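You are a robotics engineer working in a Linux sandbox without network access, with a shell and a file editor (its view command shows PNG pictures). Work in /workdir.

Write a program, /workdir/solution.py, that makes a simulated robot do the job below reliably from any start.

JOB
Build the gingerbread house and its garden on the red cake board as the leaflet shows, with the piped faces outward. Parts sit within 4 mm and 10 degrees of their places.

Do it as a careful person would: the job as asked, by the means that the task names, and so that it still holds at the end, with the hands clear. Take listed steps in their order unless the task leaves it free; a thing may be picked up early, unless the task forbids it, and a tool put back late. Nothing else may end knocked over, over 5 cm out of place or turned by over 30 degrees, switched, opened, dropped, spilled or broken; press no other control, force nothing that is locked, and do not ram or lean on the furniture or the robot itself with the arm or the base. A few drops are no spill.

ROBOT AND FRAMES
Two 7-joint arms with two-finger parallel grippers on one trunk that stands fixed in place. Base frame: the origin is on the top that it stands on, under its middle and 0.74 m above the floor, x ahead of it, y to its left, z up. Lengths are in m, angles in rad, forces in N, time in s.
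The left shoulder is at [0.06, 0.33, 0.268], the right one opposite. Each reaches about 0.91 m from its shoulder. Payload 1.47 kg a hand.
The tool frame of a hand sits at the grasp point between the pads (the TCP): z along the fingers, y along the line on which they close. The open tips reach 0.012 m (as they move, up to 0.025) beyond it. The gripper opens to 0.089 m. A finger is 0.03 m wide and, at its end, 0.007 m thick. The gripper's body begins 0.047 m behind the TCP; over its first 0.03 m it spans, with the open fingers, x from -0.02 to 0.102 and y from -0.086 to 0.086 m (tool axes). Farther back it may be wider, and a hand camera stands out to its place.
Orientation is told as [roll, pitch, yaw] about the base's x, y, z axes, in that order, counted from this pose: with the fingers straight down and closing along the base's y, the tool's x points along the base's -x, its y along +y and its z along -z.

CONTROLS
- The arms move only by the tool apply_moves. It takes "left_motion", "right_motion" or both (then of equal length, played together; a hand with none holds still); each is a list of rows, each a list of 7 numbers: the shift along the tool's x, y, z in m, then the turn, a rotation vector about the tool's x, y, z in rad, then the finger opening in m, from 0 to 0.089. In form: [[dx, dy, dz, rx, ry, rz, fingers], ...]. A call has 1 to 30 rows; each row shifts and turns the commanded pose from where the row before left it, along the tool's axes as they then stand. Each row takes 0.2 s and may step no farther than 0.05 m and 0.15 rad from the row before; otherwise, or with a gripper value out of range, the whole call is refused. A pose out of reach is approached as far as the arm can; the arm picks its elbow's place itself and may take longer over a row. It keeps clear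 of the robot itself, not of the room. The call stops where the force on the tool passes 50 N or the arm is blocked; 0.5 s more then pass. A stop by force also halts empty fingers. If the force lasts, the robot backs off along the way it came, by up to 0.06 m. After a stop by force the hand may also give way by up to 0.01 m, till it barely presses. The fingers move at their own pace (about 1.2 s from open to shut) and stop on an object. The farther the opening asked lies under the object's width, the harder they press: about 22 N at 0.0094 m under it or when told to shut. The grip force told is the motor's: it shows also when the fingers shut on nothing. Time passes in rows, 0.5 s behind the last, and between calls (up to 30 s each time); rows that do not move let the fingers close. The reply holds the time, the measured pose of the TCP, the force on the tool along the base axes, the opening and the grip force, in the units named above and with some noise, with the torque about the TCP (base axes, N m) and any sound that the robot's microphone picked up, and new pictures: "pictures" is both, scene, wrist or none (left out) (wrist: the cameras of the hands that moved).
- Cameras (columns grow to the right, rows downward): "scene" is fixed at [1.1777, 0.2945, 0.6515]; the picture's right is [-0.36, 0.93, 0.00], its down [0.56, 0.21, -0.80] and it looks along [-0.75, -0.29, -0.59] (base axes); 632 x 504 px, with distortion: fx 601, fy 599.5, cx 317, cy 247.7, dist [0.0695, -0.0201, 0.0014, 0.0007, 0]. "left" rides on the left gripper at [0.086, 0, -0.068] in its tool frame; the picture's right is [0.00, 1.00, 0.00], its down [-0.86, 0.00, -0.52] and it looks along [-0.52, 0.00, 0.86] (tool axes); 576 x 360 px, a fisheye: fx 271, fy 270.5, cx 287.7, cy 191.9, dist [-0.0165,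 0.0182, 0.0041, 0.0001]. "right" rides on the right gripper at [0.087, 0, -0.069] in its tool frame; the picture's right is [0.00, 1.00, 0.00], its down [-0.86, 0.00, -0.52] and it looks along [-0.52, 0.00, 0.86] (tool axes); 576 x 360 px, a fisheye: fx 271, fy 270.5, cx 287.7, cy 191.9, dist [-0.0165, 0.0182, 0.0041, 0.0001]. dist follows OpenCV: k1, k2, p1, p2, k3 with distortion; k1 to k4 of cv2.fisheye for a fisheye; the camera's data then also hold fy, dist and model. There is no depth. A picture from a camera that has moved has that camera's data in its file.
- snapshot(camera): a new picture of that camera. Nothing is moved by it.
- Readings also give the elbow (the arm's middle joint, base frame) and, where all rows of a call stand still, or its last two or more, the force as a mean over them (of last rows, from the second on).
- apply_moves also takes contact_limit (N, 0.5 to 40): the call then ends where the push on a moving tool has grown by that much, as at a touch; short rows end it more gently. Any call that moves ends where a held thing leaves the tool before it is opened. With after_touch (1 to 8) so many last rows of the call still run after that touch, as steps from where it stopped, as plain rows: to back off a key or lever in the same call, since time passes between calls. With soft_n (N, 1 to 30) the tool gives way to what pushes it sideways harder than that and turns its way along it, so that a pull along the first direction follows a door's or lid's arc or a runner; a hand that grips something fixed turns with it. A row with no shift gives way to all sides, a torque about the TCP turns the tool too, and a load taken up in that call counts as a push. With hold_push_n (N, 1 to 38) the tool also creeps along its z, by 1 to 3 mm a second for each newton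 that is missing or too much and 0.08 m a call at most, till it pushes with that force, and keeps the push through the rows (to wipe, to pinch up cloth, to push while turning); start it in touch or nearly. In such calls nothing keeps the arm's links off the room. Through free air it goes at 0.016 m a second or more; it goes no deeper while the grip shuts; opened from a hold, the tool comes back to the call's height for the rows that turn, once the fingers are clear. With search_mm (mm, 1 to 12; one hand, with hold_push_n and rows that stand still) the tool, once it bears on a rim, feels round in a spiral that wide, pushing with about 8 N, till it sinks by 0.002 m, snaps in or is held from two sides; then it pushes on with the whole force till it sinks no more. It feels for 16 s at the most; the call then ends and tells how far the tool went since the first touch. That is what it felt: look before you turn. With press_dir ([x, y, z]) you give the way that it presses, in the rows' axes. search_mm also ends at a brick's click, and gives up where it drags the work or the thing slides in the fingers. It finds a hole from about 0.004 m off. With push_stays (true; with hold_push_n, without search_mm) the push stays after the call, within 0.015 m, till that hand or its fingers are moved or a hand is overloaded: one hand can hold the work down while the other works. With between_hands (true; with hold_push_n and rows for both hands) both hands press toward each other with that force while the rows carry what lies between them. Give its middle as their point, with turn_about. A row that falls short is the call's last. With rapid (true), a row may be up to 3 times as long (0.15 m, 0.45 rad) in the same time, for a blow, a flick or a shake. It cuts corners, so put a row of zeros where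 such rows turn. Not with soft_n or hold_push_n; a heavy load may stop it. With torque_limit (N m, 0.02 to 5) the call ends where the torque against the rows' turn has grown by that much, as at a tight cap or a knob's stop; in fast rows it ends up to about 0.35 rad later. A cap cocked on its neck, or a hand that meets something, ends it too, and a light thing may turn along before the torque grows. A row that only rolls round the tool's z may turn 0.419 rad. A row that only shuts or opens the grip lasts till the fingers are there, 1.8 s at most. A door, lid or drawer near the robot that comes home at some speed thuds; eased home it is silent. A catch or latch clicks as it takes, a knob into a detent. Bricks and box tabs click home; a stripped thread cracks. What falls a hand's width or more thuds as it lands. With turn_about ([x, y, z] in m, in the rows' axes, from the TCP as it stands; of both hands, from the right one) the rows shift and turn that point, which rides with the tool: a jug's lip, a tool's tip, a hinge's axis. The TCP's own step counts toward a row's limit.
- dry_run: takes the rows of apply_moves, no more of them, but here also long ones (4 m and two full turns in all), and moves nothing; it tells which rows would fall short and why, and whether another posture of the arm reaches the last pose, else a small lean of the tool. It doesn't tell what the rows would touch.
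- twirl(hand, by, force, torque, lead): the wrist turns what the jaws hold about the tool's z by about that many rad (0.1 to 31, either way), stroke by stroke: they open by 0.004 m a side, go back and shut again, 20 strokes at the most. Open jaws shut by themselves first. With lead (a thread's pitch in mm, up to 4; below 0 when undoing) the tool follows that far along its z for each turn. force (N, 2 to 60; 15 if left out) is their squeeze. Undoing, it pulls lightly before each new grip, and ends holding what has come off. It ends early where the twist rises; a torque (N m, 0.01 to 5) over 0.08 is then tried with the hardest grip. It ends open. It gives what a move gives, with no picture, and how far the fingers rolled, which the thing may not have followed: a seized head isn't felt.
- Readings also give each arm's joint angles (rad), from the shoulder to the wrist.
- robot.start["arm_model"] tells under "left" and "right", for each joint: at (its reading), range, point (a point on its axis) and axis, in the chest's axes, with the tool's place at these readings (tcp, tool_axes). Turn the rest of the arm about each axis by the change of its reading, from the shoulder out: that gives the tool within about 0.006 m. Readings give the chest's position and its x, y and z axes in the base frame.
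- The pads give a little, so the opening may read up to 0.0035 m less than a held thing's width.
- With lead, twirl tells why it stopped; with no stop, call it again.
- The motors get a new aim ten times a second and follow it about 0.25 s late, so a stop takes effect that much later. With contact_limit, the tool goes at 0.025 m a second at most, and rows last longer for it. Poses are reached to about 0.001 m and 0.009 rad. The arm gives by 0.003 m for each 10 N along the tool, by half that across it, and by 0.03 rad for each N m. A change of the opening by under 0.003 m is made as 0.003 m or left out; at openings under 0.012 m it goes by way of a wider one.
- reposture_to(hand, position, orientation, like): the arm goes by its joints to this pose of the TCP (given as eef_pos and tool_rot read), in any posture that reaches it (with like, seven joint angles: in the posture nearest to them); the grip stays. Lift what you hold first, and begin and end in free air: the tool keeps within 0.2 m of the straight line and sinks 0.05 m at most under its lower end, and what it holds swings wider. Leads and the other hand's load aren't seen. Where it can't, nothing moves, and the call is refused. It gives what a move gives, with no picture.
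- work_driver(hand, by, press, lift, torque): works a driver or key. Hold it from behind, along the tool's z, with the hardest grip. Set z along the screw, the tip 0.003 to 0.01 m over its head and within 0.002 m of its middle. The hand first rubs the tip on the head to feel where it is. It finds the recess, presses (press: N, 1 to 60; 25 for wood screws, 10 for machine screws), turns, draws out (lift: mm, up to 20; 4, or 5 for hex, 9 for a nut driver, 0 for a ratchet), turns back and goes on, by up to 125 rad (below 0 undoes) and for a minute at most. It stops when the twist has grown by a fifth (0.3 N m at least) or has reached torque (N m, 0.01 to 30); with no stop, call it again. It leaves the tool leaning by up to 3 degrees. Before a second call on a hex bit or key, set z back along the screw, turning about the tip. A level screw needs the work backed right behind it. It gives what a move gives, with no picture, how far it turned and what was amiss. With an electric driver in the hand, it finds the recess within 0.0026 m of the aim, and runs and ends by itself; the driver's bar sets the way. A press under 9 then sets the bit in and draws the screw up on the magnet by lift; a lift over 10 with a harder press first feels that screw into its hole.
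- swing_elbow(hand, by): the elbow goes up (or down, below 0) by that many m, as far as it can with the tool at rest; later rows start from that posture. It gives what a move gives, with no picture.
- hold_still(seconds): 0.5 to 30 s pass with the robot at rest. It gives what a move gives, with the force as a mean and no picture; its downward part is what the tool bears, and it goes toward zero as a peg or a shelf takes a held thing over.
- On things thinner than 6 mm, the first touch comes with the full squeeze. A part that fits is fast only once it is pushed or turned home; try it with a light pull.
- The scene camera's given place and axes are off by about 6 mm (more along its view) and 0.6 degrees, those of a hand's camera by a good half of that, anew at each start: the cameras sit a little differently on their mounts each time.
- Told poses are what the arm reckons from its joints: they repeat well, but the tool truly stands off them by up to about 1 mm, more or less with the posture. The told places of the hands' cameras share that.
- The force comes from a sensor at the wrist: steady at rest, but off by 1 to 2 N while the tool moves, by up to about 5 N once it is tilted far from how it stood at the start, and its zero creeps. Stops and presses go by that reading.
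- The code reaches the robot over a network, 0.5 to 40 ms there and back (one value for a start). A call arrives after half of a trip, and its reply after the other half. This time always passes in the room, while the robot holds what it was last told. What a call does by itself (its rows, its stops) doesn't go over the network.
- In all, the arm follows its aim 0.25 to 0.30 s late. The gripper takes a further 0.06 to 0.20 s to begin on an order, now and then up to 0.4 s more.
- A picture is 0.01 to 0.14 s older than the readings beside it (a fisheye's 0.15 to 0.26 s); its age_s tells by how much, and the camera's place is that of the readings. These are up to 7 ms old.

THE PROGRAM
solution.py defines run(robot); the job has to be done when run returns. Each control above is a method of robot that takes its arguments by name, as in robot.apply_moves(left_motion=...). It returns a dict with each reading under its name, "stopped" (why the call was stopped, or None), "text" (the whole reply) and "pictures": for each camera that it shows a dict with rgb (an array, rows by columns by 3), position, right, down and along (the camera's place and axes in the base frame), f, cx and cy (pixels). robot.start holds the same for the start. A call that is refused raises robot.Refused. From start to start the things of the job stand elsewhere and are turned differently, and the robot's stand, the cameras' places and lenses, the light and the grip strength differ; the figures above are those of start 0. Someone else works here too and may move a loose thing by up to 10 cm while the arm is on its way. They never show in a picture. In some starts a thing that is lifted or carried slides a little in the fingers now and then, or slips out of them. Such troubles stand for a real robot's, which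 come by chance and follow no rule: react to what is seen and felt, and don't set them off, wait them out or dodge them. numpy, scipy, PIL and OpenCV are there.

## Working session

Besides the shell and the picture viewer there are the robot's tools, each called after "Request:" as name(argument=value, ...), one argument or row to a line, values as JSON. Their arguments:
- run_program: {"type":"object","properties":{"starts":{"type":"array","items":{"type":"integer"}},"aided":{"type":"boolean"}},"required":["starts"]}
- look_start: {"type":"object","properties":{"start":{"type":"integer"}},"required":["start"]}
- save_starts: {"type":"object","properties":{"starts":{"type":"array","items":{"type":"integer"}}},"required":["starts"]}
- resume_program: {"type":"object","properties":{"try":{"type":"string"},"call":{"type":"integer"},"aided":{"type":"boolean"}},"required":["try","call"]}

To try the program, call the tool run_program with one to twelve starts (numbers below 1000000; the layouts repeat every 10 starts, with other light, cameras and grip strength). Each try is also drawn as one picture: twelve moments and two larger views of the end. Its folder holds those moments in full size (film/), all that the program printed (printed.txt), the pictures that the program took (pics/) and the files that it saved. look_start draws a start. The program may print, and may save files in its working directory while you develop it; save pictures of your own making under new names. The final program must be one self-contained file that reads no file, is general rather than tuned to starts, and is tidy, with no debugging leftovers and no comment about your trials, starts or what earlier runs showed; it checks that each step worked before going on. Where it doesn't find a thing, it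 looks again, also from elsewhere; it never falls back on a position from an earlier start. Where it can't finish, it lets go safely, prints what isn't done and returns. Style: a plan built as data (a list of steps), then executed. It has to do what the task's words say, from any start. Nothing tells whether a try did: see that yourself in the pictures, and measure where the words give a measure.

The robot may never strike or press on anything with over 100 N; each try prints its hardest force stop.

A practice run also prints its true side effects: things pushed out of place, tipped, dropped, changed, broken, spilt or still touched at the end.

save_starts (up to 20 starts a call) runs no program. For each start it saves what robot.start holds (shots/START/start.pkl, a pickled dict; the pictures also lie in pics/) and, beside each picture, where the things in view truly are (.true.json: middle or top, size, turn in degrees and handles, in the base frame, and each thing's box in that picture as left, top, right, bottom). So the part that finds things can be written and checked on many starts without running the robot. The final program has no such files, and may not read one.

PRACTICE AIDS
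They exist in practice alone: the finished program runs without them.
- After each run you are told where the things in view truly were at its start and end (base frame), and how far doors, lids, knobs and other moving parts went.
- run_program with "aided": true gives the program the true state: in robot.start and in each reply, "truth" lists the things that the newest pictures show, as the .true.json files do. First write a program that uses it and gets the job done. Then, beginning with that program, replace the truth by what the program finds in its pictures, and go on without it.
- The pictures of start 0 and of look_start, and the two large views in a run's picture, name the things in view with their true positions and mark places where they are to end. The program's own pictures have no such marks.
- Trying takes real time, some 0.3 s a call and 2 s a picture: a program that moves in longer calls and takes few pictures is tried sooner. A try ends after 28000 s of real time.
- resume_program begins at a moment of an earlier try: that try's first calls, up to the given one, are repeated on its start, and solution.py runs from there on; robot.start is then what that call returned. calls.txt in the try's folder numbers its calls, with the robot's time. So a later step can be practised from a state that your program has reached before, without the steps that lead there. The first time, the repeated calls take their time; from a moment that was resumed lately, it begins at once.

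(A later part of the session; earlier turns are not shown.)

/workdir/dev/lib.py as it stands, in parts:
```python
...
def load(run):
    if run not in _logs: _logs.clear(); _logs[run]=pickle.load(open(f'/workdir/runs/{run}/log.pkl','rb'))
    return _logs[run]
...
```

```bash
cd /workdir && cat src/d_arms.py src/e_plan.py
```

```text
# ---------------------------------------------------------------- the hands

UPPER_ARM, FOREARM, WRIST_OFFSET = 0.298, 0.351, 0.076
WIDEST = 89  # the fingers' opening in mm


def fingertip(opening):
    """How far the tips reach beyond the tool point, in mm."""
    return np.sqrt(55 ** 2 - (opening / 2 - 9) ** 2) - 30


@lru_cache(maxsize=None)
def hand_shape(opening):
    half, tip = opening / 2, fingertip(opening)
    finger = [box((-15.5, 15.5), (half, half + 7), (tip - 40, tip)),
              np.vstack([box((-9, 9), (half + 6, half + 7), (tip - 1,)),
                         box((-9, 9), (half + 6, half + 13), (tip - 48, tip - 8))]),
              np.vstack([box((-14, 14), (half + 3, half + 17), (tip - 42,)),
                         box((-14, 14), (half + 3, min(half + 50, 86)), (tip - 80, tip - 62))])]
    body = [np.vstack([box((-22, 22), (-54, 54), (-46,)), box((-38, 38), (-54, 54), (-150,))]),
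            np.vstack([box((72, 105), (-14, 14), (-62, -95)), box((30, 35), (-14, 14), (-110, -130))]),
            lathed([(48, -150), (48, -290)])]
    return Shape("black", finger + [piece * (1, -1, 1) for piece in finger] + body, spacing=6)


def downward(heading, lean=0.0):
    """The tool pointing down with its camera toward the heading, the fingers leaning that way."""
    return turn("z", heading) @ turn("x", 180) @ turn("y", lean)


def at_least(height, tool):
    """The pose, lifted to that height if it is lower."""
    return pose(position=(0, 0, max(0, height - tool[2, 3]))) @ tool


def between(start, end, share):
    return pose((start @ twist(np.r_[0, 0, 0, rotvec(inv(start) @ end) * share]))[:3, :3],
                start[:3, 3] + share * (end[:3, 3] - start[:3, 3]))


def apart(a, b):
    """The distance (mm) and the angle (degrees) between two poses."""
    return np.array([norm(a[:3, 3] - b[:3, 3]) / MM, norm(rotvec(inv(a) @ b)) / DEG])


def in_steps(poses, mm, degrees):
    """The poses after the first, with as many between them as keep each step that short."""
    steps = []
    for start, end in zip(poses, poses[1:]):
        count = max(1, int(np.ceil((apart(start, end) / (mm, degrees)).max())))
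        steps += [between(start, end, (k + 1) / count) for k in range(count)]
    return steps


def still_ahead(steps, tool, skip=1):
    """The steps that follow the one nearest to the tool; at least the last."""
    return steps[np.argmin([apart(tool, step).sum() for step in steps]) + skip:] or steps[-1:]


class Hitch(Exception):
    """A step did not go as planned."""


class Link:
    """The robot, with its newest readings."""

    def __init__(self, robot):
        self.robot, self.readings = robot, dict(robot.start)

    def call(self, control, **arguments):
        try:
            reply = getattr(self.robot, control)(**arguments)
        except self.robot.Refused as refusal:
            raise Hitch(f"{control} was refused: {refusal}") from refusal
        self.readings.update(reply)
        return reply


class Aim:
    """The commanded pose, from which rows count. It is never told, so it is filtered out of the readings."""
    SCATTER = np.diag([(0.3 * MM) ** 2] * 3 + [(0.3 * DEG) ** 2] * 3)

    def __init__(self, reading):
        self.pose, self.doubt = reading, 2 * self.SCATTER

    def advance(self, end):
        lever = np.eye(6)
        lever[:3, 3:] = np.cross(np.eye(3), end[:3, 3] - self.pose[:3, 3]).T
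        self.pose, self.doubt = end, lever @ self.doubt @ lever.T + self.SCATTER / 100

    def correct(self, reading):
        gain = self.doubt @ inv(self.doubt + self.SCATTER)
        miss = np.r_[reading[:3, 3] - self.pose[:3, 3], rotvec(reading @ inv(self.pose))]
        self.pose = about(self.pose[:3, 3], twist(gain @ miss)) @ self.pose
        self.doubt = self.doubt - gain @ self.doubt


class Arm:
    def __init__(self, link, side):
        self.link, self.side, self.camera = link, side, Camera()
        model = link.readings["arm_model"][side]
        self.shoulder = np.add(link.readings["chest position"], model["point"][0])
        self.sense = np.sign(model["axis"][0][2])
        self.aim = Aim(self.told)
        self.error = np.eye(4)  # takes the told pose to the one that the camera sees
        self.opening = min(self.width, WIDEST)
        self.load, self.hold = None, np.eye(4)  # the part in the fingers and its pose in the tool's frame
        self.origin = None  # where the tool stood when it took the part

    def reading(self, name):
        return np.array(self.link.readings[f"{self.side}_{name}"])

    @property
    def told(self):
        return pose(Rotation.from_euler("xyz", self.reading("tool_rot")).as_matrix(),
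                    self.reading("eef_pos")) @ downward(180)

    @property
    def tool(self):
        return self.error @ self.told

    @property
    def width(self):
        return float(self.reading("width")) / MM

    @property
    def gripping(self):
        return self.width > 3.5 and self.reading("grip_force") > 0.45

    @property
    def hand(self):
        return Body(hand_shape(round(self.width)), self.tool)

    def bearing(self, tool):
        x, y, _ = tool[:3, 3] - self.shoulder
        return np.arctan2(y, x)

    def wrist(self, tool):
        """The tool's tilt from straight down (a rotation vector) and its roll from the middle of its range."""
        axis = np.cross((0, 0, -1), tool[:3, 2])
        tilt = unit(axis) * np.arctan2(norm(axis), -tool[2, 2])
        level = twist(np.r_[0, 0, 0, -tilt]) @ tool
        return np.r_[tilt, (np.arctan2(level[1, 0], level[0, 0]) - self.bearing(tool) + np.pi) % (2 * np.pi) - np.pi]

    def sweep(self, *stops):
        """Poses round the shoulder through the stops, turning the wrist the way its range allows."""
        wrists = [self.wrist(stop) for stop in stops]
        roll = -self.sense * self.reading("joint angles")[6]
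        wrists[0][3] += 2 * np.pi * round((roll - wrists[0][3]) / (2 * np.pi))
        poses = [stops[0]]
        for start, end, first, last in zip(stops, stops[1:], wrists, wrists[1:]):
            swing = (self.bearing(end) - self.bearing(start)) / DEG
            unswung = about(self.shoulder, turn("z", -swing)) @ end
            for share in np.linspace(0, 1, 2 + int(max(norm(last - first) / 0.8, abs(swing) / 30)))[1:]:
                place = about(self.shoulder, turn("z", share * swing)) @ between(start, unswung, share)
                wrist = first + share * (last - first)
                heading = (self.bearing(place) + wrist[3]) / DEG
                poses.append(twist(np.r_[place[:3, 3], wrist[:3]]) @ downward(heading))
        return poses

    def skeleton(self, tool):
        """Shoulder, elbow, wrist, flange and tool point, with the elbow straight above the line to the wrist."""
        flange = tool @ shift(z=-247)
        wrist = moved(flange, WRIST_OFFSET * unit(moved(inv(flange), self.shoulder) * (1, 1, 0)))
        reach = wrist - self.shoulder
        along = (UPPER_ARM ** 2 - FOREARM ** 2 + reach @ reach) / (2 * norm(reach))
        upward = np.sqrt(max(0, UPPER_ARM ** 2 - along ** 2)) * unit(np.cross(reach, np.cross((0, 0, 1), reach)))
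        return np.array([self.shoulder, self.shoulder + along * unit(reach) + upward, wrist, flange[:3, 3], tool[:3, 3]])

    def outline(self, tool):
        """Points along the forearm and the hand."""
        joints = self.skeleton(tool)
        return np.vstack([along_segment(a, b, 0.03) for a, b in zip(joints[1:], joints[2:])])

    def stoop(self, tool):
        """How far the upper arm leans toward the hand, in radians."""
        _, elbow, wrist, _, _ = self.skeleton(tool) - self.shoulder
        return np.arctan2(elbow[:2] @ unit(wrist[:2]), elbow[2])

    def strain(self, tool):
        """How awkward a pose is: 0 when easy, 1 near the end of the reach or of the wrist's range,
        where the elbow begins to stand out behind the robot, or the camera to meet the other shoulder."""
        reach = norm(self.skeleton(tool)[2] - self.shoulder)
        outward = tool[:2, 2] @ unit((tool[:3, 3] - self.shoulder)[:2])
        leeway = norm((moved(tool, (0.1, 0, -0.07)) - self.shoulder * (1, -1, 1))[:2])
        excess = [(reach - 0.55) / 0.07, (-0.1 - self.stoop(tool)) / 0.2, (0.22 - leeway) / 0.1,
                  (abs(self.wrist(tool)[3]) - 2.2) / 0.7, (outward - 0.5) / 0.4]
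        return (np.maximum(excess, 0) ** 2).sum()

    def rows(self, poses):
        return [[*map(float, np.r_[step[:3, 3], rotvec(step)]), self.opening * MM]
                for step in (inv(a) @ b for a, b in zip([self.aim.pose] + poses, poses))]

    def reaches(self, poses):
        reply = self.link.call("dry_run", **{f"{self.side}_motion": self.rows(poses)})
        return "fall short" not in reply["text"]

    def follow(self, poses, mm=25, degrees=8, **options):
        """Moves through the poses in rows of at most that size. Tells whether it got to the end."""
        steps = in_steps([self.aim.pose] + [inv(self.error) @ p for p in poses], mm, degrees)
        for _ in range(len(steps) // 30 + 3):
            batch = steps[:30]
            stop = self.link.call("apply_moves", **{f"{self.side}_motion": self.rows(batch)}, **options)["stopped"]
            if self.load:
                self.load.pose = self.tool @ self.hold
            if not stop and (apart(self.told, batch[-1]) < 6).all():
                self.aim.advance(batch[-1])
                self.aim.correct(self.told)
                steps = steps[30:]
            else:
                self.aim = Aim(self.told)
                grip_twitched = "left the tool" in (stop or "") and (self.gripping or not self.load)
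                if not grip_twitched:
                    break
                steps = in_steps([self.told] + still_ahead(steps, self.told), mm, degrees)
            if not steps:
                return True
        return False

    def feel(self, poses, mm=5, force=3.0):
        """Moves slowly and stops at a touch."""
        return self.follow(poses, mm, 4, contact_limit=force)

    def set_fingers(self, *openings):
        for opening in (*openings, openings[-1]):
            self.opening = float(np.clip(opening, 0, WIDEST))
            self.link.call("apply_moves", **{f"{self.side}_motion": self.rows([self.aim.pose])})

    def grasp(self, width, squeeze):
        """Closes on something that wide; anew if the grip is slack, for the fingers never stop quite alike."""
        self.set_fingers(width - squeeze)
        for _ in range(4):
            if self.reading("grip_force") < 1.5:
                self.set_fingers(width + 12, width - squeeze)

    def pinch(self, width, squeeze):
        """Closes on something brittle. Fingers that meet a thin thing well short of their goal squeeze with full
        force, so they close a little farther each time, and the hand moves over where only one of them bears."""
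        self.set_fingers(width + 6)
        unloaded = self.reading("contact_force")
        for opening in (width + 1.2, width + 0.2, *np.linspace(width - 0.3, width - squeeze, 12)):
            self.set_fingers(opening)
            push = (self.reading("contact_force") - unloaded) @ self.told[:3, 1]
            if opening < width and abs(push) < 0.8 and self.reading("grip_force") > 1.5:
                return
            self.set_fingers(width + 6)
            if abs(push) > 0.4:
                self.follow([self.error @ self.aim.pose @ shift(y=np.clip(push / 2, -1, 1))])

    def raise_elbow(self):
        """Keeps the elbow above the line to the hand, where it is clear of the room."""
        sag = self.skeleton(self.told)[1, 2] - self.reading("elbow")[2]
        if sag > 0.012 and abs(self.reading("joint angles")[2]) > 0.3:
            self.link.call("swing_elbow", hand=self.side, by=float(sag))
            self.aim = Aim(self.told)

    def unwind(self):
        """Takes the twist out of the upper arm. The hand needs free air around it."""
        like = self.reading("joint angles")
        if abs(like[2]) > 0.3:
            like[:3] = self.sense * self.bearing(self.told), self.stoop(self.told) - 0.18, 0
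            like[[4, 6]] = 0, -self.sense * self.wrist(self.told)[3]
            self.link.call("reposture_to", hand=self.side, position=self.reading("eef_pos").tolist(),
                           orientation=self.reading("tool_rot").tolist(), like=like.tolist())
            self.aim = Aim(self.told)


# ---------------------------------------------------------------- the plan

@dataclass(eq=False)
class Grip:
    tool: np.ndarray  # in the part's frame
    width: float
    cost: float


def grip(tips, heading, width, lean=0.0, cost=0.0):
    """A grip from above with the fingertips at that point of the part."""
    return Grip(shift(*tips) @ downward(heading, lean) @ shift(z=-fingertip(width)), width, cost + abs(lean) / 100)


def by_faces(height, cost=0.0):
    return [grip((0, 0, height + abs(lean) / 6), heading, 2 * HALF_THICK, lean, cost)
            for heading in (0, 180) for lean in (0, -15, 15)]


def by_edges(height, width):
    return [grip((0, 0, height), heading, width, lean) for heading in (-90, 90) for lean in (0, -15, 15)]


@dataclass(eq=False)
class Kind:
    """A kind of part: how to hold it, which turns leave it looking the same and how it may rest."""
    name: str
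    grips: list
    squeeze: float  # mm by which the fingers are told to close under the part's width
    symmetries: tuple = (np.eye(4),)
    tilts: tuple = (0, 90, -90)
    brittle: bool = False


EITHER_WAY = (np.eye(4), turn("z", 180))
ANY_WAY = tuple(turn("z", a) for a in range(0, 360, 45))
DROP_GRIPS = [grip((ahead, 0, 7.5 + lean / 5), 0, 19.5, lean, cost)
              for ahead, lean, cost in ((0, 0, 0), (7, 15, 0), (8, 30, 0), (0, 15, 0.4), (0, 30, 0.6))]
KINDS = {
    GABLE: Kind("gable", by_faces(66), 4.5),
    SIDE: Kind("side panel", by_faces(28), 4.5),
    DOOR: Kind("door", [grip((0, -12.5, 13), -90, 30, -8), grip((0, -12.5, 13), 90, 30, 8)], 5),
    ROOF: Kind("roof panel", by_faces(38), 4.5, (np.eye(4), shift(z=66) @ turn("y", 180))),
    WAFER: Kind("wafer roll", [grip((0, 0, 5.5), 0, 18)], 3, EITHER_WAY, (0,)),
    FORKED_TREE: Kind("forked tree", by_faces(38), 1, EITHER_WAY, brittle=True),
    POINTED_TREE: Kind("pointed tree", by_faces(67.5), 1, EITHER_WAY, brittle=True),
    FENCE: Kind("fence", by_edges(11, 60) + by_faces(12, 0.5), 4, EITHER_WAY),
    YELLOW_DROP: Kind("yellow drop", DROP_GRIPS, 3, ANY_WAY, (0, 90)),
    PURPLE_DROP: Kind("purple drop", DROP_GRIPS, 3, ANY_WAY, (0, 90)),
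}


@dataclass(eq=False)
class Step:
    """Sets a part of this shape at a place on the board. The entry leads there, in the place's frame:
    the part is measured in the fingers at its first pose and let go at its last."""
    name: str
    shape: Shape
    place: np.ndarray
    entry: tuple = (shift(z=20), shift(z=0.2))
    grips: list = None  # where the usual ones won't do


def on_board(x, y, heading=0, z=0):
    return shift(x, y, BOARD_TOP + z) @ turn("z", heading)


def on_hooks(side):
    return on_board(side * 57.3, MIDDLE, side * 90, 54.9) @ turn("x", ROOF_PITCH - 90) @ shift(y=-HALF_THICK)


ASKEW = (shift(z=70) @ turn("z", 30), shift(z=17) @ turn("z", 30), shift(z=15), shift(z=0.2))
FROM_FRONT = (shift(0, -10, 22), shift(0, -0.2, 18), shift(0, -0.2, 0.2))
ONTO_SLOPE = (shift(0, -12, 8), shift(0, -0.8, 3), shift(0, -0.8, 0.5))
# The finger under the second roof panel has to pass over the first one's upper edge.
OVER_RIDGE = tuple(offset @ turn("x", 12) for offset in ONTO_SLOPE[:2] + (shift(0, -0.8, 1.8),))
CROSSWISE = (shift(z=72), shift(z=0.2))
SIDES = (("left", -1), ("right", 1))

PLAN = [
    Step("front gable", GABLE, on_board(0, 0)),
    Step("back gable", GABLE, on_board(0, 2 * MIDDLE, 180)),
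    *[Step(f"{name} side panel", SIDE, on_board(side * 46.5, MIDDLE, side * 90), ASKEW) for name, side in SIDES],
    Step("door", DOOR, on_board(0, -8), FROM_FRONT),
    Step("right roof panel", ROOF, on_hooks(1), ONTO_SLOPE),
    Step("left roof panel", ROOF, on_hooks(-1), OVER_RIDGE, by_faces(52)),
    Step("wafer roll on the ridge", WAFER, on_board(0, MIDDLE, 90, 95), (shift(z=15), shift(z=0.6))),
    *[Step(f"{name} forked tree", FORKED_TREE, on_board(side * 100, MIDDLE)) for name, side in SIDES],
    *[Step(f"{name} pointed tree", POINTED_TREE, on_board(side * 100, MIDDLE, 90), CROSSWISE) for name, side in SIDES],
    *[Step(f"{name} fence", FENCE, on_board(side * 90, -85)) for name, side in SIDES],
    Step("back left drop", YELLOW_DROP, on_board(-27, -48.2)),
    Step("back right drop", PURPLE_DROP, on_board(27, -48.2)),
    Step("front left drop", PURPLE_DROP, on_board(-27, -88.2)),
    Step("front right drop", YELLOW_DROP, on_board(27, -88.2)),
]
TRIES = 5  # for each step

# Where each hand waits and watches the board, and from where it measures the board first (board frame).
LOOKOUTS = {"right": shift(-190, -195, 150) @ downward(-128, -22), "left": shift(250, 50, 170) @ downward(5, -22)}
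ASIDE = {"right": shift(-20, -880, 200) @ downward(-120), "left": shift(560, 370, 280) @ downward(50)}  # base frame
SEARCH_SPOTS = [(0, -60, 0), (0, 110, 0), (-230, -60, 0), (230, -60, 0), (-230, 90, 0), (230, 90, 0)]
SURVEYS = {"right": [(-60, -70, -110), (60, 20, -20), (-30, 80, 90), (-150, 0, 150)],
           "left": [(130, 20, 10), (60, -80, -70), (-80, -50, -150), (-60, 70, -220)]}
```

```bash
cd /workdir && cat src/f_builder.py src/z_debug.py
```

```text
# ---------------------------------------------------------------- building

@dataclass(eq=False)
class Move:
    """One way to bring a part to its goal."""
    arm: Arm
    grip: Grip
    pick: np.ndarray  # the tool in the part's frame
    goal: np.ndarray  # the part's pose in the place's frame


def clear_of(shape, tool, width):
    """The move back along the tool that takes the fingers well clear of a part; the tool is in the part's frame."""
    return shift(z=moved(inv(tool), shape.corners)[:, 2].min() / MM - fingertip(width) - 14)


class Builder:
    def __init__(self, robot):
        self.link = Link(robot)
        self.arms = [Arm(self.link, side) for side in ("left", "right")]
        self.scene_camera = Camera()
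        self.board, self.guides = Body(BOARD, np.eye(4)), Body(GUIDES, np.eye(4))
        self.tray, self.racks = Body(TRAY, np.eye(4)), Body(RACKS, np.eye(4))
        self.room = [Body(TABLE, np.eye(4)), Body(LEAFLET, np.eye(4))]
        self.parts = [Body(shape, shift(x, y, TRAY_TOP)) for shape, x, y, _ in PACKING]
        self.scene = [self.board, self.guides, self.tray, self.racks, *self.room, *self.parts]
        self.placed = {}  # step: part
        self.astray = set()  # parts that have to be looked for

    def other(self, arm):
        return self.arms[arm is self.arms[0]]

    # ------------------------------------------------------------ looking

    def photograph(self):
        rows = {f"{arm.side}_motion": arm.rows([arm.aim.pose]) for arm in self.arms}
        pictures = self.link.call("apply_moves", **rows, pictures="both")["pictures"]
        hands = [arm.hand for arm in self.arms]
        views = [View(pictures[arm.side], arm.camera, hands) for arm in self.arms]
        for arm in self.arms:
            arm.error = np.eye(4)
            if arm.load:
                arm.load.pose = arm.tool @ arm.hold
        return views + [View(pictures["scene"], self.scene_camera, hands)]

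    def look(self):
        """Takes pictures and follows the board in them, with all that stands on it."""
        views, riders = self.photograph(), [self.board, self.guides, *self.placed.values()]
        heading = rotvec(self.board.pose)[2] / DEG
        for reaches in ((6, 3), (12, 6, 3, 3)):
            loose = Unknown(self.board.pose, (5, 5, 0), (0, 0, 2), riders)
            found = fit(views, [self.board, self.guides], self.scene, [loose], reaches)
            if agreement(found, self.guides)[0] > 0.6:
                return views
            motion = board_guess(views, heading + np.arange(-45, 46, 3)) @ inv(self.board.pose)
            for body in riders:
                body.pose = motion @ body.pose
        raise Hitch("the board is not to be seen")

    def measure(self, views, loose, reaches=(6, 4, 3)):
        """Fits the hands against the board, and with them the loose unknowns' parts. Returns the marks."""
        told = [view.told for view in views]
        unknowns = [Unknown(pose(position=arm.tool[:3, 3]), 0.4, 0.05, [arm.load] if arm.load else [], [view])
                    for arm, view in zip(self.arms, views)]
        unknowns.append(Unknown(self.board.pose, 0.3, 0, views=views[2:]))
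        parts = [part for unknown in loose for part in unknown.bodies]
        found = fit(views, [self.board, self.guides, *parts], self.scene, unknowns + loose, reaches)
        for arm, view, before in zip(self.arms, views, told):
            arm.error = view.told @ inv(before) @ arm.error
            if arm.load:
                arm.hold = inv(arm.tool) @ arm.load.pose
        return found

    def look_at(self, part):
        """Measures a part where it rests. Tells how well the pictures bear it out."""
        loose = Unknown(pose(position=part.centre), (3, 3, 0.3), (0.5, 0.5, 2), [part])
        return agreement(self.measure(self.look(), [loose]), part)[0]

    def look_in_hand(self, arm, in_doubt=False):
        """Measures how the part sits in the fingers. It may have slid down, or any way once it has met something."""
        views, part = self.look(), arm.load
        pads = arm.tool @ shift(z=15) @ turn("y", np.arctan2(-arm.tool[2, 0], -arm.tool[2, 2]) / DEG)
        best, _ = agreement(self.measure(views, [Unknown(pads, 0.15, 0.15, [part])]), part)
        for mm, degrees in [(0.3, 0.8)] + [(3, 5)] * in_doubt:
            loose = Unknown(pads, (mm, 0.1, 4), (0.1, degrees, 0.1), [part])
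            share, count = agreement(fit(views, [part], self.scene, [loose], (16, 10, 6, 4, 3)), part)
            if share > 0.45 and (share - best) * count > 5 and (in_doubt or loose.total[2] > MM):
                best, arm.hold = share, inv(arm.tool) @ part.pose
            part.pose = arm.tool @ arm.hold

    def find(self, part):
        """Looks for a part that is not where it was: from afar, from above the tray if need be, then close by."""
        tilts, last_seen = KINDS[part.shape].tilts, part.pose
        for spot in [None, part.centre, *moved(self.tray.pose, np.array(SEARCH_SPOTS) * MM)]:
            if spot is not None:
                self.hover(spot, 190)
            if locate(self.look(), part, tilts, self.scene) > 0.45:
                self.hover(part.centre, 125)
                if locate(self.look(), part, tilts, self.scene) > 0.55:
                    return True
            part.pose = last_seen
        return False

    def find_kit(self):
        """Finds the board with the scene camera. Tells whether the picture bears it out."""
        view = self.photograph()[2]
        motion = board_guess([view], range(0, 360, 3)) @ inv(self.board.pose)
        for body in self.scene:
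            body.pose = motion @ body.pose
        return agreement(self.calibrate([view], (12, 6, 3)), self.guides)[0] > 0.6

    def survey(self):
        """Finds the kit, and how each camera sits on its mount."""
        if not self.find_kit():
            for arm in self.arms:
                arm.follow(arm.sweep(*(at_least(0.35, tool) for tool in (arm.tool, ASIDE[arm.side]))))
            self.scene_camera = Camera()
            if not self.find_kit():
                raise Hitch("the board is not to be seen")
        views = []
        for arm in self.arms:
            self.travel(arm, self.board.pose @ shift(z=130) @ LOOKOUTS[arm.side])
            arm.unwind()
        for arm in self.arms:
            for x, y, heading in SURVEYS[arm.side]:
                self.travel(arm, self.board.pose @ shift(x, y, 135) @ downward(heading))
                reply = self.link.call("apply_moves", **{f"{arm.side}_motion": arm.rows([arm.aim.pose])}, pictures="wrist")
                views.append(View(reply["pictures"][arm.side], arm.camera, [a.hand for a in self.arms]))
            self.park(arm)
        self.calibrate(views + self.photograph(), (20, 12, 6, 3, 3))

    def calibrate(self, views, reaches):
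        cameras = dict.fromkeys(view.camera for view in views)
        unknowns = [Unknown(self.board.pose, (20, 20, 0), (0, 0, 5), self.scene)]
        unknowns += [Unknown(None, 5, 0.6, camera=camera) for camera in cameras]
        unknowns += [Unknown(self.board.pose, 0.4, 0.02, views=[view for view in views if view.camera is camera])
                     for camera in cameras]
        unknowns += [Unknown(view.pose, 0.1, 0.02, views=[view]) for view in views]
        return fit(views, [self.board, self.guides, *self.parts], self.scene, unknowns, reaches)

    # ------------------------------------------------------------ moving

    def route(self, arm, end):
        """Poses across to above the end, at the lowest height that is clear of everything."""
        others = [body for body in self.scene if body is not arm.load] + [self.other(arm).hand]
        openings = np.linspace(arm.width, arm.opening, 1 + int(abs(arm.width - arm.opening) + 18) // 20)

        def carried(tool):
            load = [Body(arm.load.shape, shift(z=-slid) @ tool @ arm.hold) for slid in (0, 10) if arm.load]
            return load + [Body(hand_shape(round(opening)), tool) for opening in openings]

        for level in np.arange(min(arm.tool[2, 3], end[2, 3]), 0.4, 0.012):
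            across = arm.sweep(at_least(level, arm.tool), at_least(level, end))
            if all(gap(body, others, 0.01) >= 0.01
                   for tool in [across[0]] + in_steps(across, 16, 10) for body in carried(tool)):
                return across
        raise Hitch("no free way for the hand")

    def cross(self, arm, end):
        """Goes over everything to above the end. Tells how many mm are left to go down."""
        across = self.route(arm, end)
        if not arm.follow(across, 20 if arm.load else 35):
            raise Hitch("the hand was held up on its way")
        arm.raise_elbow()
        return apart(across[-1], end)[0]

    def travel(self, arm, end):
        if self.cross(arm, end) > 0.5 and not arm.feel([end]):
            raise Hitch("the hand met something on its way down")

    def approach(self, arm, target):
        """Travels to the pose that target() gives, with a look at the board before going down."""
        for _ in range(3):
            end = target()
            if self.cross(arm, end) > 15:
                self.look()
            if apart(end, target())[0] < 4:
                break
        if not arm.feel([target()]):
            raise Hitch("the hand met something on its way down")

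    def berths(self, arm, *busy):
        """Where an arm may wait: first its lookout, unless the other one needs that room to get to these poses."""
        other = self.other(arm)
        taken = np.vstack([other.outline(tool) for tool in (other.tool, *busy)])
        return sorted([self.tray.pose @ LOOKOUTS[arm.side], ASIDE[arm.side]],
                      key=lambda tool: cdist(arm.outline(tool), taken).min() < 0.18)

    def park(self, arm, berth=None):
        berth = self.berths(arm)[0] if berth is None else berth
        if apart(arm.tool, berth)[0] > 10:
            arm.opening = WIDEST
            self.travel(arm, berth)
            arm.unwind()

    def make_room(self, arm, *tools):
        self.park(self.other(arm), self.berths(self.other(arm), *tools)[0])

    def hover(self, point, height):
        """Brings the camera of the handier arm to look at a point from that height, as far as it gets there."""
        options = [(arm, shift(*point[:2] / MM, height) @ downward(arm.bearing(pose(position=point)) / DEG, lean))
                   for arm in self.arms for lean in (0, 20, 40)]
        arm, tool = min(options, key=lambda option: option[0].strain(option[1]))
        while gap(Body(hand_shape(WIDEST), tool), self.scene, 0.03) < 0.03:
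            tool = shift(z=10) @ tool
        arm.opening = WIDEST
        with suppress(Hitch):
            self.make_room(arm, tool)
            self.travel(arm, tool)

    # ------------------------------------------------------------ one step

    def effort(self, arm, tool, opening, part):
        """What it costs to have the hand there; infinite where it does not fit."""
        strain, others = arm.strain(tool), [body for body in self.scene if body is not part]
        if strain > 2:
            return np.inf
        room = min(gap(Body(hand_shape(round(opening)), tool @ shift(z=-back)), others, 0.004) for back in (0, 15))
        return strain + (0.004 - room) * 100 if room > 0.0003 else np.inf

    def choose(self, part, step):
        kind, place, options = KINDS[part.shape], self.board.pose @ step.place, []
        for arm, grip in product(self.arms, step.grips or kind.grips):
            picks = [(self.effort(arm, part.pose @ s @ grip.tool, grip.width + 14, part), s) for s in kind.symmetries]
            if min(cost for cost, _ in picks) == np.inf:
                continue
            puts = [(self.effort(arm, place @ step.entry[-1] @ s @ grip.tool, grip.width + 6, part), s)
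                    for s in kind.symmetries]
            for (pick_cost, first), (put_cost, last) in product(picks, puts):
                turning = apart(part.pose @ first, place @ last)[1] / 1000
                distance = norm(part.centre - (self.tray.pose @ LOOKOUTS[arm.side])[:3, 3])
                options.append((pick_cost + put_cost + grip.cost + turning + distance / 10,
                                Move(arm, grip, first @ grip.tool, last @ inv(first))))
        moves = [move for cost, move in sorted(options, key=lambda option: option[0])[:8] if cost < np.inf]
        for choice, move in product((0, 1), moves):
            pick, put = part.pose @ move.pick, place @ step.entry[-1] @ move.goal @ move.pick
            arm, (lifted, above) = move.arm, (at_least(put[2, 3] + 0.08, tool) for tool in (pick, put))
            self.park(self.other(arm), self.berths(self.other(arm), lifted, pick, put)[choice])
            if arm.reaches(arm.sweep(arm.told, lifted, pick, lifted, above, put)):
                return move
        raise Hitch("no hand can bring the part to its place")

    def pick(self, part, move):
        arm, above = move.arm, move.pick @ clear_of(part.shape, move.pick, move.grip.width)
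        arm.opening = move.grip.width + 14
        self.approach(arm, lambda: part.pose @ above)
        if self.look_at(part) < 0.5:
            raise Hitch("the part is not where it was")
        if not arm.feel([part.pose @ above, part.pose @ move.pick]):
            raise Hitch("the fingers met something")
        kind = KINDS[part.shape]
        (arm.pinch if kind.brittle else arm.grasp)(move.grip.width, kind.squeeze)
        if not arm.gripping or abs(arm.width - move.grip.width) > 4:
            raise Hitch("the fingers did not close on the part")
        hold = inv(arm.tool) @ part.pose
        hold[1, 3] = inv(move.pick)[1, 3]
        arm.load, arm.hold, arm.origin = part, hold, arm.tool
        if not arm.follow([shift(z=14) @ arm.tool], 5):
            raise Hitch("the part did not come along")

    def lower(self, arm, path):
        """Feels along the path; where the part meets a sloping edge, it follows the sideways push.
        Tells whether the part got in between its guides, and whether it met any on the way."""
        steps, unloaded = in_steps(path, 1, 2), arm.reading("contact_force")
        ahead = path
        for touches in range(5):
            arm.feel(ahead, 3, 4)
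            if not arm.gripping:
                raise Hitch("the part left the fingers")
            if apart(arm.tool, steps[-1])[0] < 1.8:
                break
            steps = still_ahead(steps, arm.tool, 2)
            arm.follow([steps[0]] * 3)
            push = arm.reading("contact_force") - unloaded
            if push[2] > 8 or push[2] > 3 and norm(push[:2]) < 0.25 * push[2]:
                break
            nudge = shift(*unit(push[:2]) * min(0.7, 0.4 * norm(push[:2])))
            steps = [nudge @ step for step in steps]
            ahead = steps[:-1:2] + steps[-1:]
        return apart(arm.tool, steps[-1])[0] < 4, touches > 0

    def put(self, step, move):
        arm, part = move.arm, move.arm.load

        def path():
            return [self.board.pose @ step.place @ offset @ move.goal @ inv(arm.hold) for offset in step.entry]

        for attempt in range(4):
            if apart(arm.tool, path()[0])[0] > 15:
                self.approach(arm, lambda: path()[0])
                self.make_room(arm, path()[-1])
            self.look_in_hand(arm, in_doubt=attempt > 0)
            entry = path()
            if apart(arm.tool, entry[0])[0] > 15:
                continue
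            seated, touched = self.lower(arm, entry)
            if touched or KINDS[part.shape].brittle:  # a lightly held part may ride up in the fingers unfelt
                self.look_in_hand(arm, in_doubt=True)
            else:
                self.look()
            if seated and apart(entry[-1], path()[-1])[0] < 3:
                self.release(arm)
                part.pose = self.board.pose @ step.place @ move.goal
                return
            arm.follow([at_least(entry[0][2, 3], arm.tool)], 5)
        raise Hitch("the part does not go in")

    def release(self, arm):
        part, width = arm.load, arm.width
        arm.set_fingers(width + 6.5)
        arm.load = None
        arm.follow([arm.tool @ clear_of(part.shape, inv(arm.hold), width)], 6)

    def put_back(self, arm):
        arm.raise_elbow()
        self.travel(arm, shift(z=30) @ arm.origin)
        self.lower(arm, [arm.tool, arm.origin])
        self.release(arm)

    def set_down(self, arm):
        arm.feel([pose(position=(0, 0, -arm.load.points[:, 2].min())) @ arm.tool])
        self.release(arm)

    def withdraw(self, arm):
        """Gets empty fingers out from among the things."""
        arm.load = None
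        arm.set_fingers(max(arm.width, arm.opening) + 8)
        arm.follow([arm.tool @ shift(z=-40)], 6)

    def in_place(self, part, step):
        middle = pose(position=part.shape.centre)
        home = self.board.pose @ step.place @ middle
        return any((apart(part.pose @ symmetry @ middle, home) < (3.8, 10)).all()
                   for symmetry in KINDS[part.shape].symmetries)

    def inspect(self):
        """Measures all that is built. A part that is not at its place no longer counts as placed."""
        views = self.look()
        homes = {part: part.pose for part in self.placed.values()}
        found = self.measure(views, [Unknown(pose(position=part.centre), 0.15, 0.2, [part]) for part in homes], (3, 3))
        at_home = {part: agreement(found, part)[0] for part in homes}
        found = self.measure(views, [Unknown(pose(position=part.centre), 1.5, 3, [part]) for part in homes], (4, 3, 3))
        for step, part in list(self.placed.items()):
            share, count = agreement(found, part)
            _V.append((step, share, count, _off(self, step)))
            gone = (0.6 - share) * count > 20
            if gone or (share - at_home[part]) * count > 15 and not self.in_place(part, step):
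                del self.placed[step]
                self.astray.add(part)
            else:
                part.pose = homes[part]

    def carry_out(self, step):
        for part in list(self.astray):
            if self.find(part) or part.shape is not step.shape:
                self.astray.remove(part)
            else:
                raise Hitch("the part is nowhere to be seen")
        free = [part for part in self.parts if part.shape is step.shape and part not in self.placed.values()]
        part = min(free, key=lambda body: round(norm(body.centre - (self.board.pose @ step.place)[:3, 3]), 2))
        if self.in_place(part, step):
            self.placed[step] = part
            return
        move = self.choose(part, step)
        self.astray.add(part)
        self.pick(part, move)
        self.put(step, move)
        self.astray.remove(part)
        self.placed[step] = part
        self.park(move.arm)
        self.park(self.other(move.arm))
        self.inspect()

    def clear_hands(self):
        """Leaves both hands empty and away from the work, whatever they were at."""
        for arm in sorted(self.arms, key=lambda arm: arm.tool[2, 3]):
            for way_out in (self.put_back, self.set_down):
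                with suppress(Hitch):
                    if arm.load and arm.gripping:
                        way_out(arm)
            with suppress(Hitch):
                self.withdraw(arm)
                self.park(arm)

    def build(self, plan):
        """Takes the steps in their order. Before each, and at the end, it mends what has come undone."""
        tries = dict.fromkeys(plan, TRIES)
        for step in plan + plan[-1:]:
            for due in plan[:plan.index(step) + 1]:
                while due not in self.placed and tries[due]:
                    tries[due] -= 1
                    try:
                        self.carry_out(due)
                    except Hitch as hitch:
                        print(f"{due.name}: {hitch}")
                        self.clear_hands()
            if step not in self.placed:
                return


def run(robot):
    builder = Builder(robot)
    try:
        builder.survey()
        builder.build(PLAN)
    except Hitch as hitch:
        print(hitch)
    undone = [step.name for step in PLAN if step not in builder.placed]
    print("Not done: " + ", ".join(undone) if undone else "The house and its garden are built.")


# ======== DEBUG
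import pickle, time, traceback
np.set_printoptions(precision=2, suppress=True, linewidth=200)
_LOG = []; _S = {'n': 0, 't': 0.0, 'b': None, 'f': None, 'k': 0}
def _p(*a):
    print(f"[{_S['n']:3d} {_S['t']:6.1f}]", *a, file=_S['f'], flush=True)
def _six(M): return np.r_[M[:3, 3] / MM, rotvec(M) / DEG].round(1)
def _name(b): return KINDS[b.shape].name if b.shape in KINDS else b.shape.colour
_call = Link.call
def _call2(self, control, **a):
    try: r = _call(self, control, **a)
    except Hitch as e:
        _LOG.append((control, a, str(e))); _p('REFUSED', e); raise
    _LOG.append((control, a, r)); _S['n'] += 1; _S['t'] = r.get('time_s', _S['t'])
    if control == 'dry_run':
        if 'every row' not in r['text']: _p('   dry', r['text'][:300])
    elif not a.get('pictures'):
        for h in ('left', 'right'):
            if h + '_motion' in a or a.get('hand') == h:
                B = inv(_S['b'].board.pose)
                _p('     ', control[:5], h[0], len(a.get(h + '_motion', [])), 'c%g' % a['contact_limit'] if 'contact_limit' in a else '', (moved(B, r[h + '_eef_pos']) / MM).round(1), 'q', np.round(r[h + '_joint angles'], 1),
                   'F', (B[:3, :3] @ r[h + '_contact_force']).round(1), 'w', round(r[h + '_width'] / MM, 1), r[h + '_grip_force'], ('TOUCH ' + r['stopped'][11:17] if 'as much as was asked' in r['stopped'] else r['stopped']) if r['stopped'] else '', {k: v for k, v in r.items() if k not in self.robot.start and not any(x in k for x in ('truth', 'joints allow', 'mean force', 'stopped in'))} or '')
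    return r
Link.call = _call2
_fit = fit
def fit(views, bodies, scene, unknowns, reaches, *a, **k):
    t = time.process_time(); found = _S['found'] = _fit(views, bodies, scene, unknowns, reaches, *a, **k)
    if len(unknowns) == 1:
        if bodies[0].shape is not BOARD and unknowns[0].spread[1] < 2e-4: _p('   wide', np.r_[unknowns[0].total[:3] / MM, unknowns[0].total[3:] / DEG].round(1), '%.2f/%d' % agreement(found, bodies[0]))
        elif bodies[0].shape is BOARD and (agreement(found, bodies[1])[0] < .7 or norm(unknowns[0].total[:3]) > 1e-3): _p('   BOARD', unknowns[0].total / MM, agreement(found, bodies[1]))
    elif any(b.shape is BOARD for b in bodies):
        _p('   fit', round(time.process_time() - t, 1), 's', ' '.join(str(np.r_[u.total[:3] / MM, u.total[3:] / DEG].round(1)[:3 if u.views else 6]) for u in unknowns[:4]),
           '|', ' '.join(_name(b)[:5] + ':' + ','.join('%.2f/%d' % agreement([m for m in found if m.view is v], b) for v in views) for b in bodies[1:3]))
    return found
def _wrap(name, after):
    f = getattr(Builder, name)
    def g(self, *a, **k):
        _S['b'] = self
        if name == 'carry_out': _p('STEP', a[0].name)
        try: r = f(self, *a, **k)
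        except Hitch as e:
            if not hasattr(e, 'told'): e.told = 1; _p('HITCH in', name, e); print('@', _S['n'], name)
            raise
        if after: after(self, r, *a)
        return r
    setattr(Builder, name, g)
def _done(self, r, step, *a):
    if step in self.placed:
        part = self.placed[step]
        _p('PLACED', step.name)
_wrap('carry_out', _done)
_wrap('survey', lambda s, r: _p('SURVEY', _six(s.board.pose), [_six(c.mount) for c in (s.arms[0].camera, s.arms[1].camera, s.scene_camera)]))
_wrap('choose', lambda s, m, *a: m and _p('  move', m.arm.side, _six(m.pick), _six(m.goal)))
for _n in ('pick', 'put', 'park', 'put_back', 'set_down'): _wrap(_n, None)
def _off(self, step):
    part = self.placed[step]
    return min((_six(inv(self.board.pose @ step.place @ pose(position=part.shape.centre)) @ part.pose @ s @ pose(position=part.shape.centre)) for s in KINDS[part.shape].symmetries), key=norm)
_V = []
def _ins(s, f):
    _p('  INSPECT', ' '.join('%s:%.2f/%d/%.1f/%.0f' % (KINDS[k.shape].name[:3], a, n, norm(o[:3]), norm(o[3:])) for k, a, n, o in _V))
    for k, a, n, o in _V:
        if k not in s.placed: _p('AMISS', k.name, a, n, o); print('AMISS', _S['n'], k.name)
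    _V.clear()
_wrap('inspect', _ins)
_wrap('find', lambda s, r, p: _p('  FOUND', _name(p), _six(inv(s.board.pose) @ p.pose)))
_locate = locate
def locate(views, part, *a):
    t = time.process_time(); r = _locate(views, part, *a); _p('   locate', round(time.process_time() - t, 1), 's', r, _six(inv(_S['b'].board.pose) @ part.pose)); return r
_photo = Builder.photograph
def _photo2(self, *a, **k):
    views = _photo(self, *a, **k)
    _LOG[-1][1]['state'] = dict(board=self.board.pose, tray=self.tray.pose, poses=[p.pose for p in self.parts], loads=[self.parts.index(x.load) if x.load else None for x in self.arms],
                                mounts=[v.camera.mount for v in views], placed={s.name: self.parts.index(p) for s, p in self.placed.items()},
                                by=[f.name for f in traceback.extract_stack()[-6:-1]])
    return views
Builder.photograph = _photo2
_run = run
def run(robot):
    _S['f'] = open('log.txt', 'w'); t = time.time()
    try: _run(robot)
    except Exception:
        _p(traceback.format_exc()); print(traceback.format_exc()[-60:])
    finally:
        if type(robot).__name__ != 'Fake': pickle.dump((robot.start, _LOG), open('log.pkl', 'wb'))
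        print('real', round(time.time() - t), 'cpu', round(time.process_time()))
```

```bash
cd /workdir/dev && cat sub.py fake.py lib.py show.py full.py score.py; cat ../lg ../lr; ls ../runs | tail -30; df -h /workdir | tail -1
```

```text
def sub(f,a,b,n=1):
    import glob
    f=glob.glob(f'/workdir/src/{f}_*.py')[0] if len(f)==1 else f
    s=open(f).read(); assert a in s,(f,a); open(f,'w').write(s.replace(a,b) if n==0 else s.replace(a,b,n))
def cut(f,a,b,new):
    """replaces from a up to (not including) b"""
    import glob
    f=glob.glob(f'/workdir/src/{f}_*.py')[0] if len(f)==1 else f
    s=open(f).read(); i=s.index(a); j=s.index(b,i+1) if b else len(s); open(f,'w').write(s[:i]+new+s[j:])
# kinematic stand-in robot: checks the logic and the planner without pictures
import sys; sys.path.insert(0,'/workdir'); import os; os.chdir('/tmp')
import pickle,json,numpy as np, solution as S
from scipy.spatial.transform import Rotation
from lib import truth_board
k=int(sys.argv[1]) if len(sys.argv)>1 else 0
B=truth_board(json.load(open(f'/workdir/shots/{k}/pics/000_scene.true.json'))['things'])
if len(sys.argv)>2: dx,dy,da=map(float,sys.argv[2:5]); B=S.shift(dx,dy)@B@S.turn('z',da)
class Fake:
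    replay=True
    class Refused(Exception): pass
    def __init__(s):
        s.start=pickle.load(open(f'/workdir/shots/{k}/start.pkl','rb')); s.r=dict(s.start)
    def apply_moves(s,**a):
        for h in('left','right'):
            if h+'_motion' not in a: continue
            M=S.pose(Rotation.from_euler('xyz',s.r[h+'_tool_rot']).as_matrix(),s.r[h+'_eef_pos'])@S.downward(180)
            assert 0<len(a[h+'_motion'])<=30
            for row in a[h+'_motion']:
                assert np.linalg.norm(row[:3])<=.05 and np.linalg.norm(row[3:6])<=.15; M=M@S.twist(row[:6])
            s.r[h+'_eef_pos']=M[:3,3]; s.r[h+'_tool_rot']=Rotation.from_matrix((M@S.inv(S.downward(180)))[:3,:3]).as_euler('xyz')
            arm=[x for x in S._S['b'].arms if x.side==h][0]
            s.r[h+'_width']=max(row[6],W.get(h,0)/1000); s.r[h+'_grip_force']=5; s.r[h+'_joint angles']=[0]*6+[-arm.sense*arm.wrist(M)[3]]
        s.r['time_s']+=.5+.2*len(a.get('left_motion',a.get('right_motion')))
        return dict(s.r)
    def dry_run(s,**a): return {'text':'every row is in reach'}
W={}
def calibrate(self,views,r):
    M=B@S.inv(self.board.pose)
    for b in self.scene: b.pose=M@b.pose
S.Builder.look=S.Builder.look_at=S.Builder.look_in_hand=lambda *a,**k:1.0; S.Builder.calibrate=calibrate; S.Builder.inspect=lambda *a:None
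S.Arm.gripping=True; S.Builder.find_kit=lambda s:(calibrate(s,0,0),True)[1]
ch=S.Builder.choose
def choose(self,*a):
    m=ch(self,*a)
    if m: W[m.arm.side]=m.grip.width
    return m
S.Builder.choose=choose
S.run(Fake())
import glob,pickle,json,time,sys,os
os.environ['OMP_NUM_THREADS']='1';os.environ['OPENBLAS_NUM_THREADS']='1'
for f in sorted(glob.glob('/workdir/src/[a-y]_*.py')): exec(compile(open(f).read(),f,'exec'))
np.set_printoptions(precision=2,suppress=True,linewidth=170)
def six(M): return np.r_[M[:3,3]/MM,rotvec(M)/DEG].round(2)
def draw(view,found,sc=2,crop=None):
    im=cv2.resize(np.clip(view.raw,0,255).astype(np.uint8)[...,::-1],None,fx=sc,fy=sc,interpolation=cv2.INTER_CUBIC)
    for m in found:
        if m.view is not view: continue
        px=view.project(m.points); ms=m.misses()
        for p,q,s,e in zip(px,m.found,m.strength,ms):
            a=tuple(((p+.5)*sc-.5).round().astype(int).tolist());b=tuple(((q+.5)*sc-.5).round().astype(int).tolist())
            c=(0,255,0) if s>.2 and abs(e)<1.3 else (255,0,255) if s>.2 else (255,120,0)
            cv2.circle(im,a,1,c,-1)
            if s>.2: cv2.line(im,a,b,c)
    if crop is not None: im=im[crop[1]*sc:crop[3]*sc,crop[0]*sc:crop[2]*sc]
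    return im[::-1,::-1].copy() if view.fisheye else im
def sheet(ims,cols,out='/workdir/v/a.png'):
    H=max(i.shape[0] for i in ims);W=max(i.shape[1] for i in ims)
    rows=-(-len(ims)//cols);M=np.zeros((rows*H,cols*W,3),np.uint8)
    for k,i in enumerate(ims): M[k//cols*H:k//cols*H+i.shape[0],k%cols*W:k%cols*W+i.shape[1]]=i
    cv2.imwrite(out,M)
def truth_board(th):
    nom=np.array([[0,0],[-235,105],[235,105],[-235,40],[235,40],[-205,-25],[205,-25],[-340,40],[-305,-25],[-295,-90],[-200,-90],[305,-25],[295,-90],[200,-90],[0,-165],[-190,-155]])/1000
    tr=np.array([t['centre'][:2] for t in th]); a=(nom-nom.mean(0))@[1,1j]; b=(tr-tr.mean(0))@[1,1j]
    R=turn('z',np.angle((b*a.conj()).sum())/DEG)
    return pose(R[:3,:3],[*(tr.mean(0)-R[:2,:2]@nom.mean(0)),0])
class Replay:
    class Refused(Exception): pass
    def __init__(s,start,reply): s.start=start; s.reply=reply
    def apply_moves(s,**k): return s.reply
_logs={}
def load(run):
    if run not in _logs: _logs.clear(); _logs[run]=pickle.load(open(f'/workdir/runs/{run}/log.pkl','rb'))
    return _logs[run]
def restore(run,n):
    """A builder in the state of photograph call n."""
    start,log=load(run); c,a,r=log[n-1]; st=a['state']
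    b=Builder(Replay({**start,**r},r))
    b.board.pose=b.guides.pose=st['board']; b.tray.pose=b.racks.pose=st['tray']
    for x in b.room: x.pose=st['tray']
    for p,q in zip(b.parts,st['poses']): p.pose=q
    for cam,m in zip([x.camera for x in b.arms]+[b.scene_camera],st['mounts']): cam.mount=m
    for arm,k in zip(b.arms,st['loads']):
        if k is not None: arm.load=b.parts[k]; arm.hold=inv(arm.tool)@arm.load.pose
    b.placed={s:b.parts[st['placed'][s.name]] for s in PLAN if s.name in st['placed']}
    return b
def around(view,found,point,half=80,N=400):
    c=view.project(point); h=half*MM*view.focal[0]/norm(point-view.pose[:3,3]); s=N/2/h*(-1 if view.fisheye else 1)
    A=np.array([[s,0,N/2-s*c[0]],[0,s,N/2-s*c[1]]])
    im=cv2.warpAffine(np.clip(view.raw,0,255).astype(np.uint8)[...,::-1].copy(),A,(N,N),flags=cv2.INTER_CUBIC)
    for m in found:
        if m.view is not view: continue
        for p,q,st,e in zip(view.project(m.points),m.found,m.strength,m.misses()):
            a,b=(tuple((A@[*x,1]).round().astype(int).tolist()) for x in (p,q))
            col=(0,255,0) if st>.2 and abs(e)<1.3 else (255,0,255) if st>.2 else (255,120,0)
            cv2.circle(im,a,1,col,-1)
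            if st>.2: cv2.line(im,a,b,col)
    return im
# show.py run:call[:part index] ... : refit as look_in_hand / look_at does and draw the marks
from lib import *
import lib
ims=[]; N=int(os.environ.get('N',400)); out='/workdir/v/a.png'
if os.path.exists(out): os.remove(out)
for arg in sys.argv[1:]:
    run,n,*k=arg.split(':'); b=restore(run,int(n)); F=[]; f0=lib.fit
    def spy(v,*a):
        r=f0(v,*a); F[:]=[v,r]; return r
    lib.fit=spy
    if k: part=b.parts[int(k[0])]; b.look_at(part)
    else:
        arm=[a for a in b.arms if a.load][0]; part=arm.load; h=arm.hold
        try: b.look_in_hand(arm)
        except Hitch as e: print(e)
        print('hold change',six(arm.hold@inv(h)))
    lib.fit=f0
    print(six(inv(b.board.pose)@part.pose),['%.2f/%d'%agreement([m for m in F[1] if m.view is v],part) for v in F[0]])
    ims+=[around(v,[m for m in F[1] if m.body is part],part.centre,part.shape.radius/MM*1.25+8,N) for v in F[0]]
sheet(ims,3)
from lib import *
ims=[]
for arg in sys.argv[1:]:
    run,n=arg.split(':'); b=restore(run,int(n)); views=b.photograph()
    found=[Marks(v,body,b.scene) for v in views for body in (b.board,b.guides)]
    found=[m for m in found if len(m.lines)]
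    for m in found: m.search(6)
    print(['%.2f/%d'%agreement([m for m in found if m.view is v],b.guides) for v in views])
    ims+=[draw(v,found,1) for v in views]
sheet(ims,3)
# score.py runs... : true errors of the parts at the last photograph of aided runs
from lib import *
def score(th):
    b=[t for t in th if 'board' in t['name']][0]; best=None
    for dy in np.arange(-.5,.51,.1):
        B=pose(position=(*b['centre'][:2],0))@turn('z',b['yaw']+dy); E=[]
        for t in th:
            c=[]
            for s in PLAN:
                if KINDS[s.shape].name.split()[0] in t['name']:
                    P=moved(B@s.place,s.shape.centre-(0,0,.001*(s.shape is FENCE))); y=rotvec(B)[2]/DEG+np.arctan2(s.place[1,0],s.place[0,0])/DEG
                    per=1e-9 if 'drop' in t['name'] else 360 if s.shape in(GABLE,SIDE,ROOF,DOOR) else 180
                    c.append((norm(P-t['centre'])/MM,abs((t['yaw']-y-90*(s.shape is WAFER)+per/2)%per-per/2),s.name))
            if c: E.append(min(c))
        if best is None or sum(e[0]**2 for e in E)<sum(e[0]**2 for e in best): best=E
    return '%d parts, worst %.1f mm %s, %.0f deg'%(len({e[2] for e in best}),max(best)[0],max(best)[2],max(e[1] for e in best))
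if __name__=='__main__':
  for a in sys.argv[1:]:
    for r in sorted(glob.glob(f'/workdir/runs/{a}*/log.pkl')):
        run=r.split('/')[-2]; _,log=load(run)
        th=[x[2]['truth'] for x in log if not isinstance(x[2],str) and 'state' in x[1]][-1]
        print(run,score(th),'tilt',max(t['tilt'] for t in th if 'roof' not in t['name'] and 'wafer' not in t['name']),[x[2]['heard'] for x in log if 'heard' in x[2]])
#!/bin/bash
# lg run from to
sed -n "/$2/,/${3:-HITCH}/p" /workdir/runs/$1/log.txt | sed 's/ q \[[^]]*\]//; s/  */ /g; s/apply //' | cut -c1-${W:-230}
#!/bin/bash
# lr run first last : log lines by call number
awk -v a=$2 -v b=$3 '{ if (match($0,/^\[ *[0-9]+/)) n=substr($0,2,RLENGTH-1)+0; if (n>=a && n<=b) print }' /workdir/runs/$1/log.txt | grep -v -E '^  |^$|Traceback' | sed "$([ -n "$Q" ] || echo 's/ q \[[^]]*\]//;') s/  */ /g; s/apply //; s/\[ /[/g; s/ \]/]/g; s/^\[\([0-9]*\) [0-9.]*\]/\1/; s/fit .* \(\[[^]]*\] |\)/fit \1/" | cut -c1-${W:-200}
022_start47
023_start37
023_start41
023_start42
023_start45
023_start48
023_start49
024_start48
024_start50
024_start51
024_start53
024_start54
024_start56
024_start57
024_start59
025_start60
025_start61
025_start62
025_start63
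025_start64
025_start65
025_start66
025_start67
026_start37
026_start44
026_start53
026_start65
027_start37
027_start44
027_start65
/dev/vda        252G   21G   61G  26% /
```

```bash
cd /workdir/dev && cat pin3.py | head -40; cat > gf.py <<'E'
from lib import *
from collections import Counter
C=Counter()
for run in ['025_start60','025_start62','025_start63','025_start66','024_start50']:
    _,log=load(run)
    for c,a,r in log:
        if isinstance(r,str) or c=='dry_run': continue
        for h in('left','right'):
            if r[h+'_width']>0.08: C[round(r[h+'_grip_force'],1)]+=1
print(sorted(C.items()))
E
python3 gf.py
```

```text
import re,glob,collections,numpy as np
D=collections.defaultdict(list)
for d in sorted(glob.glob('../runs/02[1-9]_*')):
    try: L=open(d+'/log.txt').read().split('\n')
    except: continue
    step=None;pw=None;pt=0
    for l in L:
        m=re.search(r'STEP (.*)',l)
        if m: step=m[1].split()[-1]; first=True
        m=re.match(r'\[ *(\d+) +([\d.]+)\].*apply (.) (\d+) .* w ([\d.]+) ([\d.]+)',l)
        if m:
            t,n,w,g=float(m[2]),int(m[4]),float(m[5]),float(m[6])
            if step and n==1 and first and pw and pw-w>8 and pn>1: D[step].append((t-pt,w,g)); first=False
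            pw,pn=w,n
        m=re.match(r'\[ *(\d+) +([\d.]+)\]',l)
        if m: pt=float(m[2])
for k in ("drop","door","fence","ridge"): print(k,"short",sorted(g for t,w,g in D[k] if t<1.55)[::3],"long",sorted((g) for t,w,g in D[k] if t>1.55))
for k,v in []:
    v=np.array(v); print(k,len(v),'t',sorted(collections.Counter(v[:,0].round(1).tolist()).items()),'w',np.percentile(v[:,1],[0,50,100]),'g',np.percentile(v[:,2],[0,50,100]))
[(0.0, 1222), (0.1, 1250), (0.2, 170), (0.3, 5)]
```

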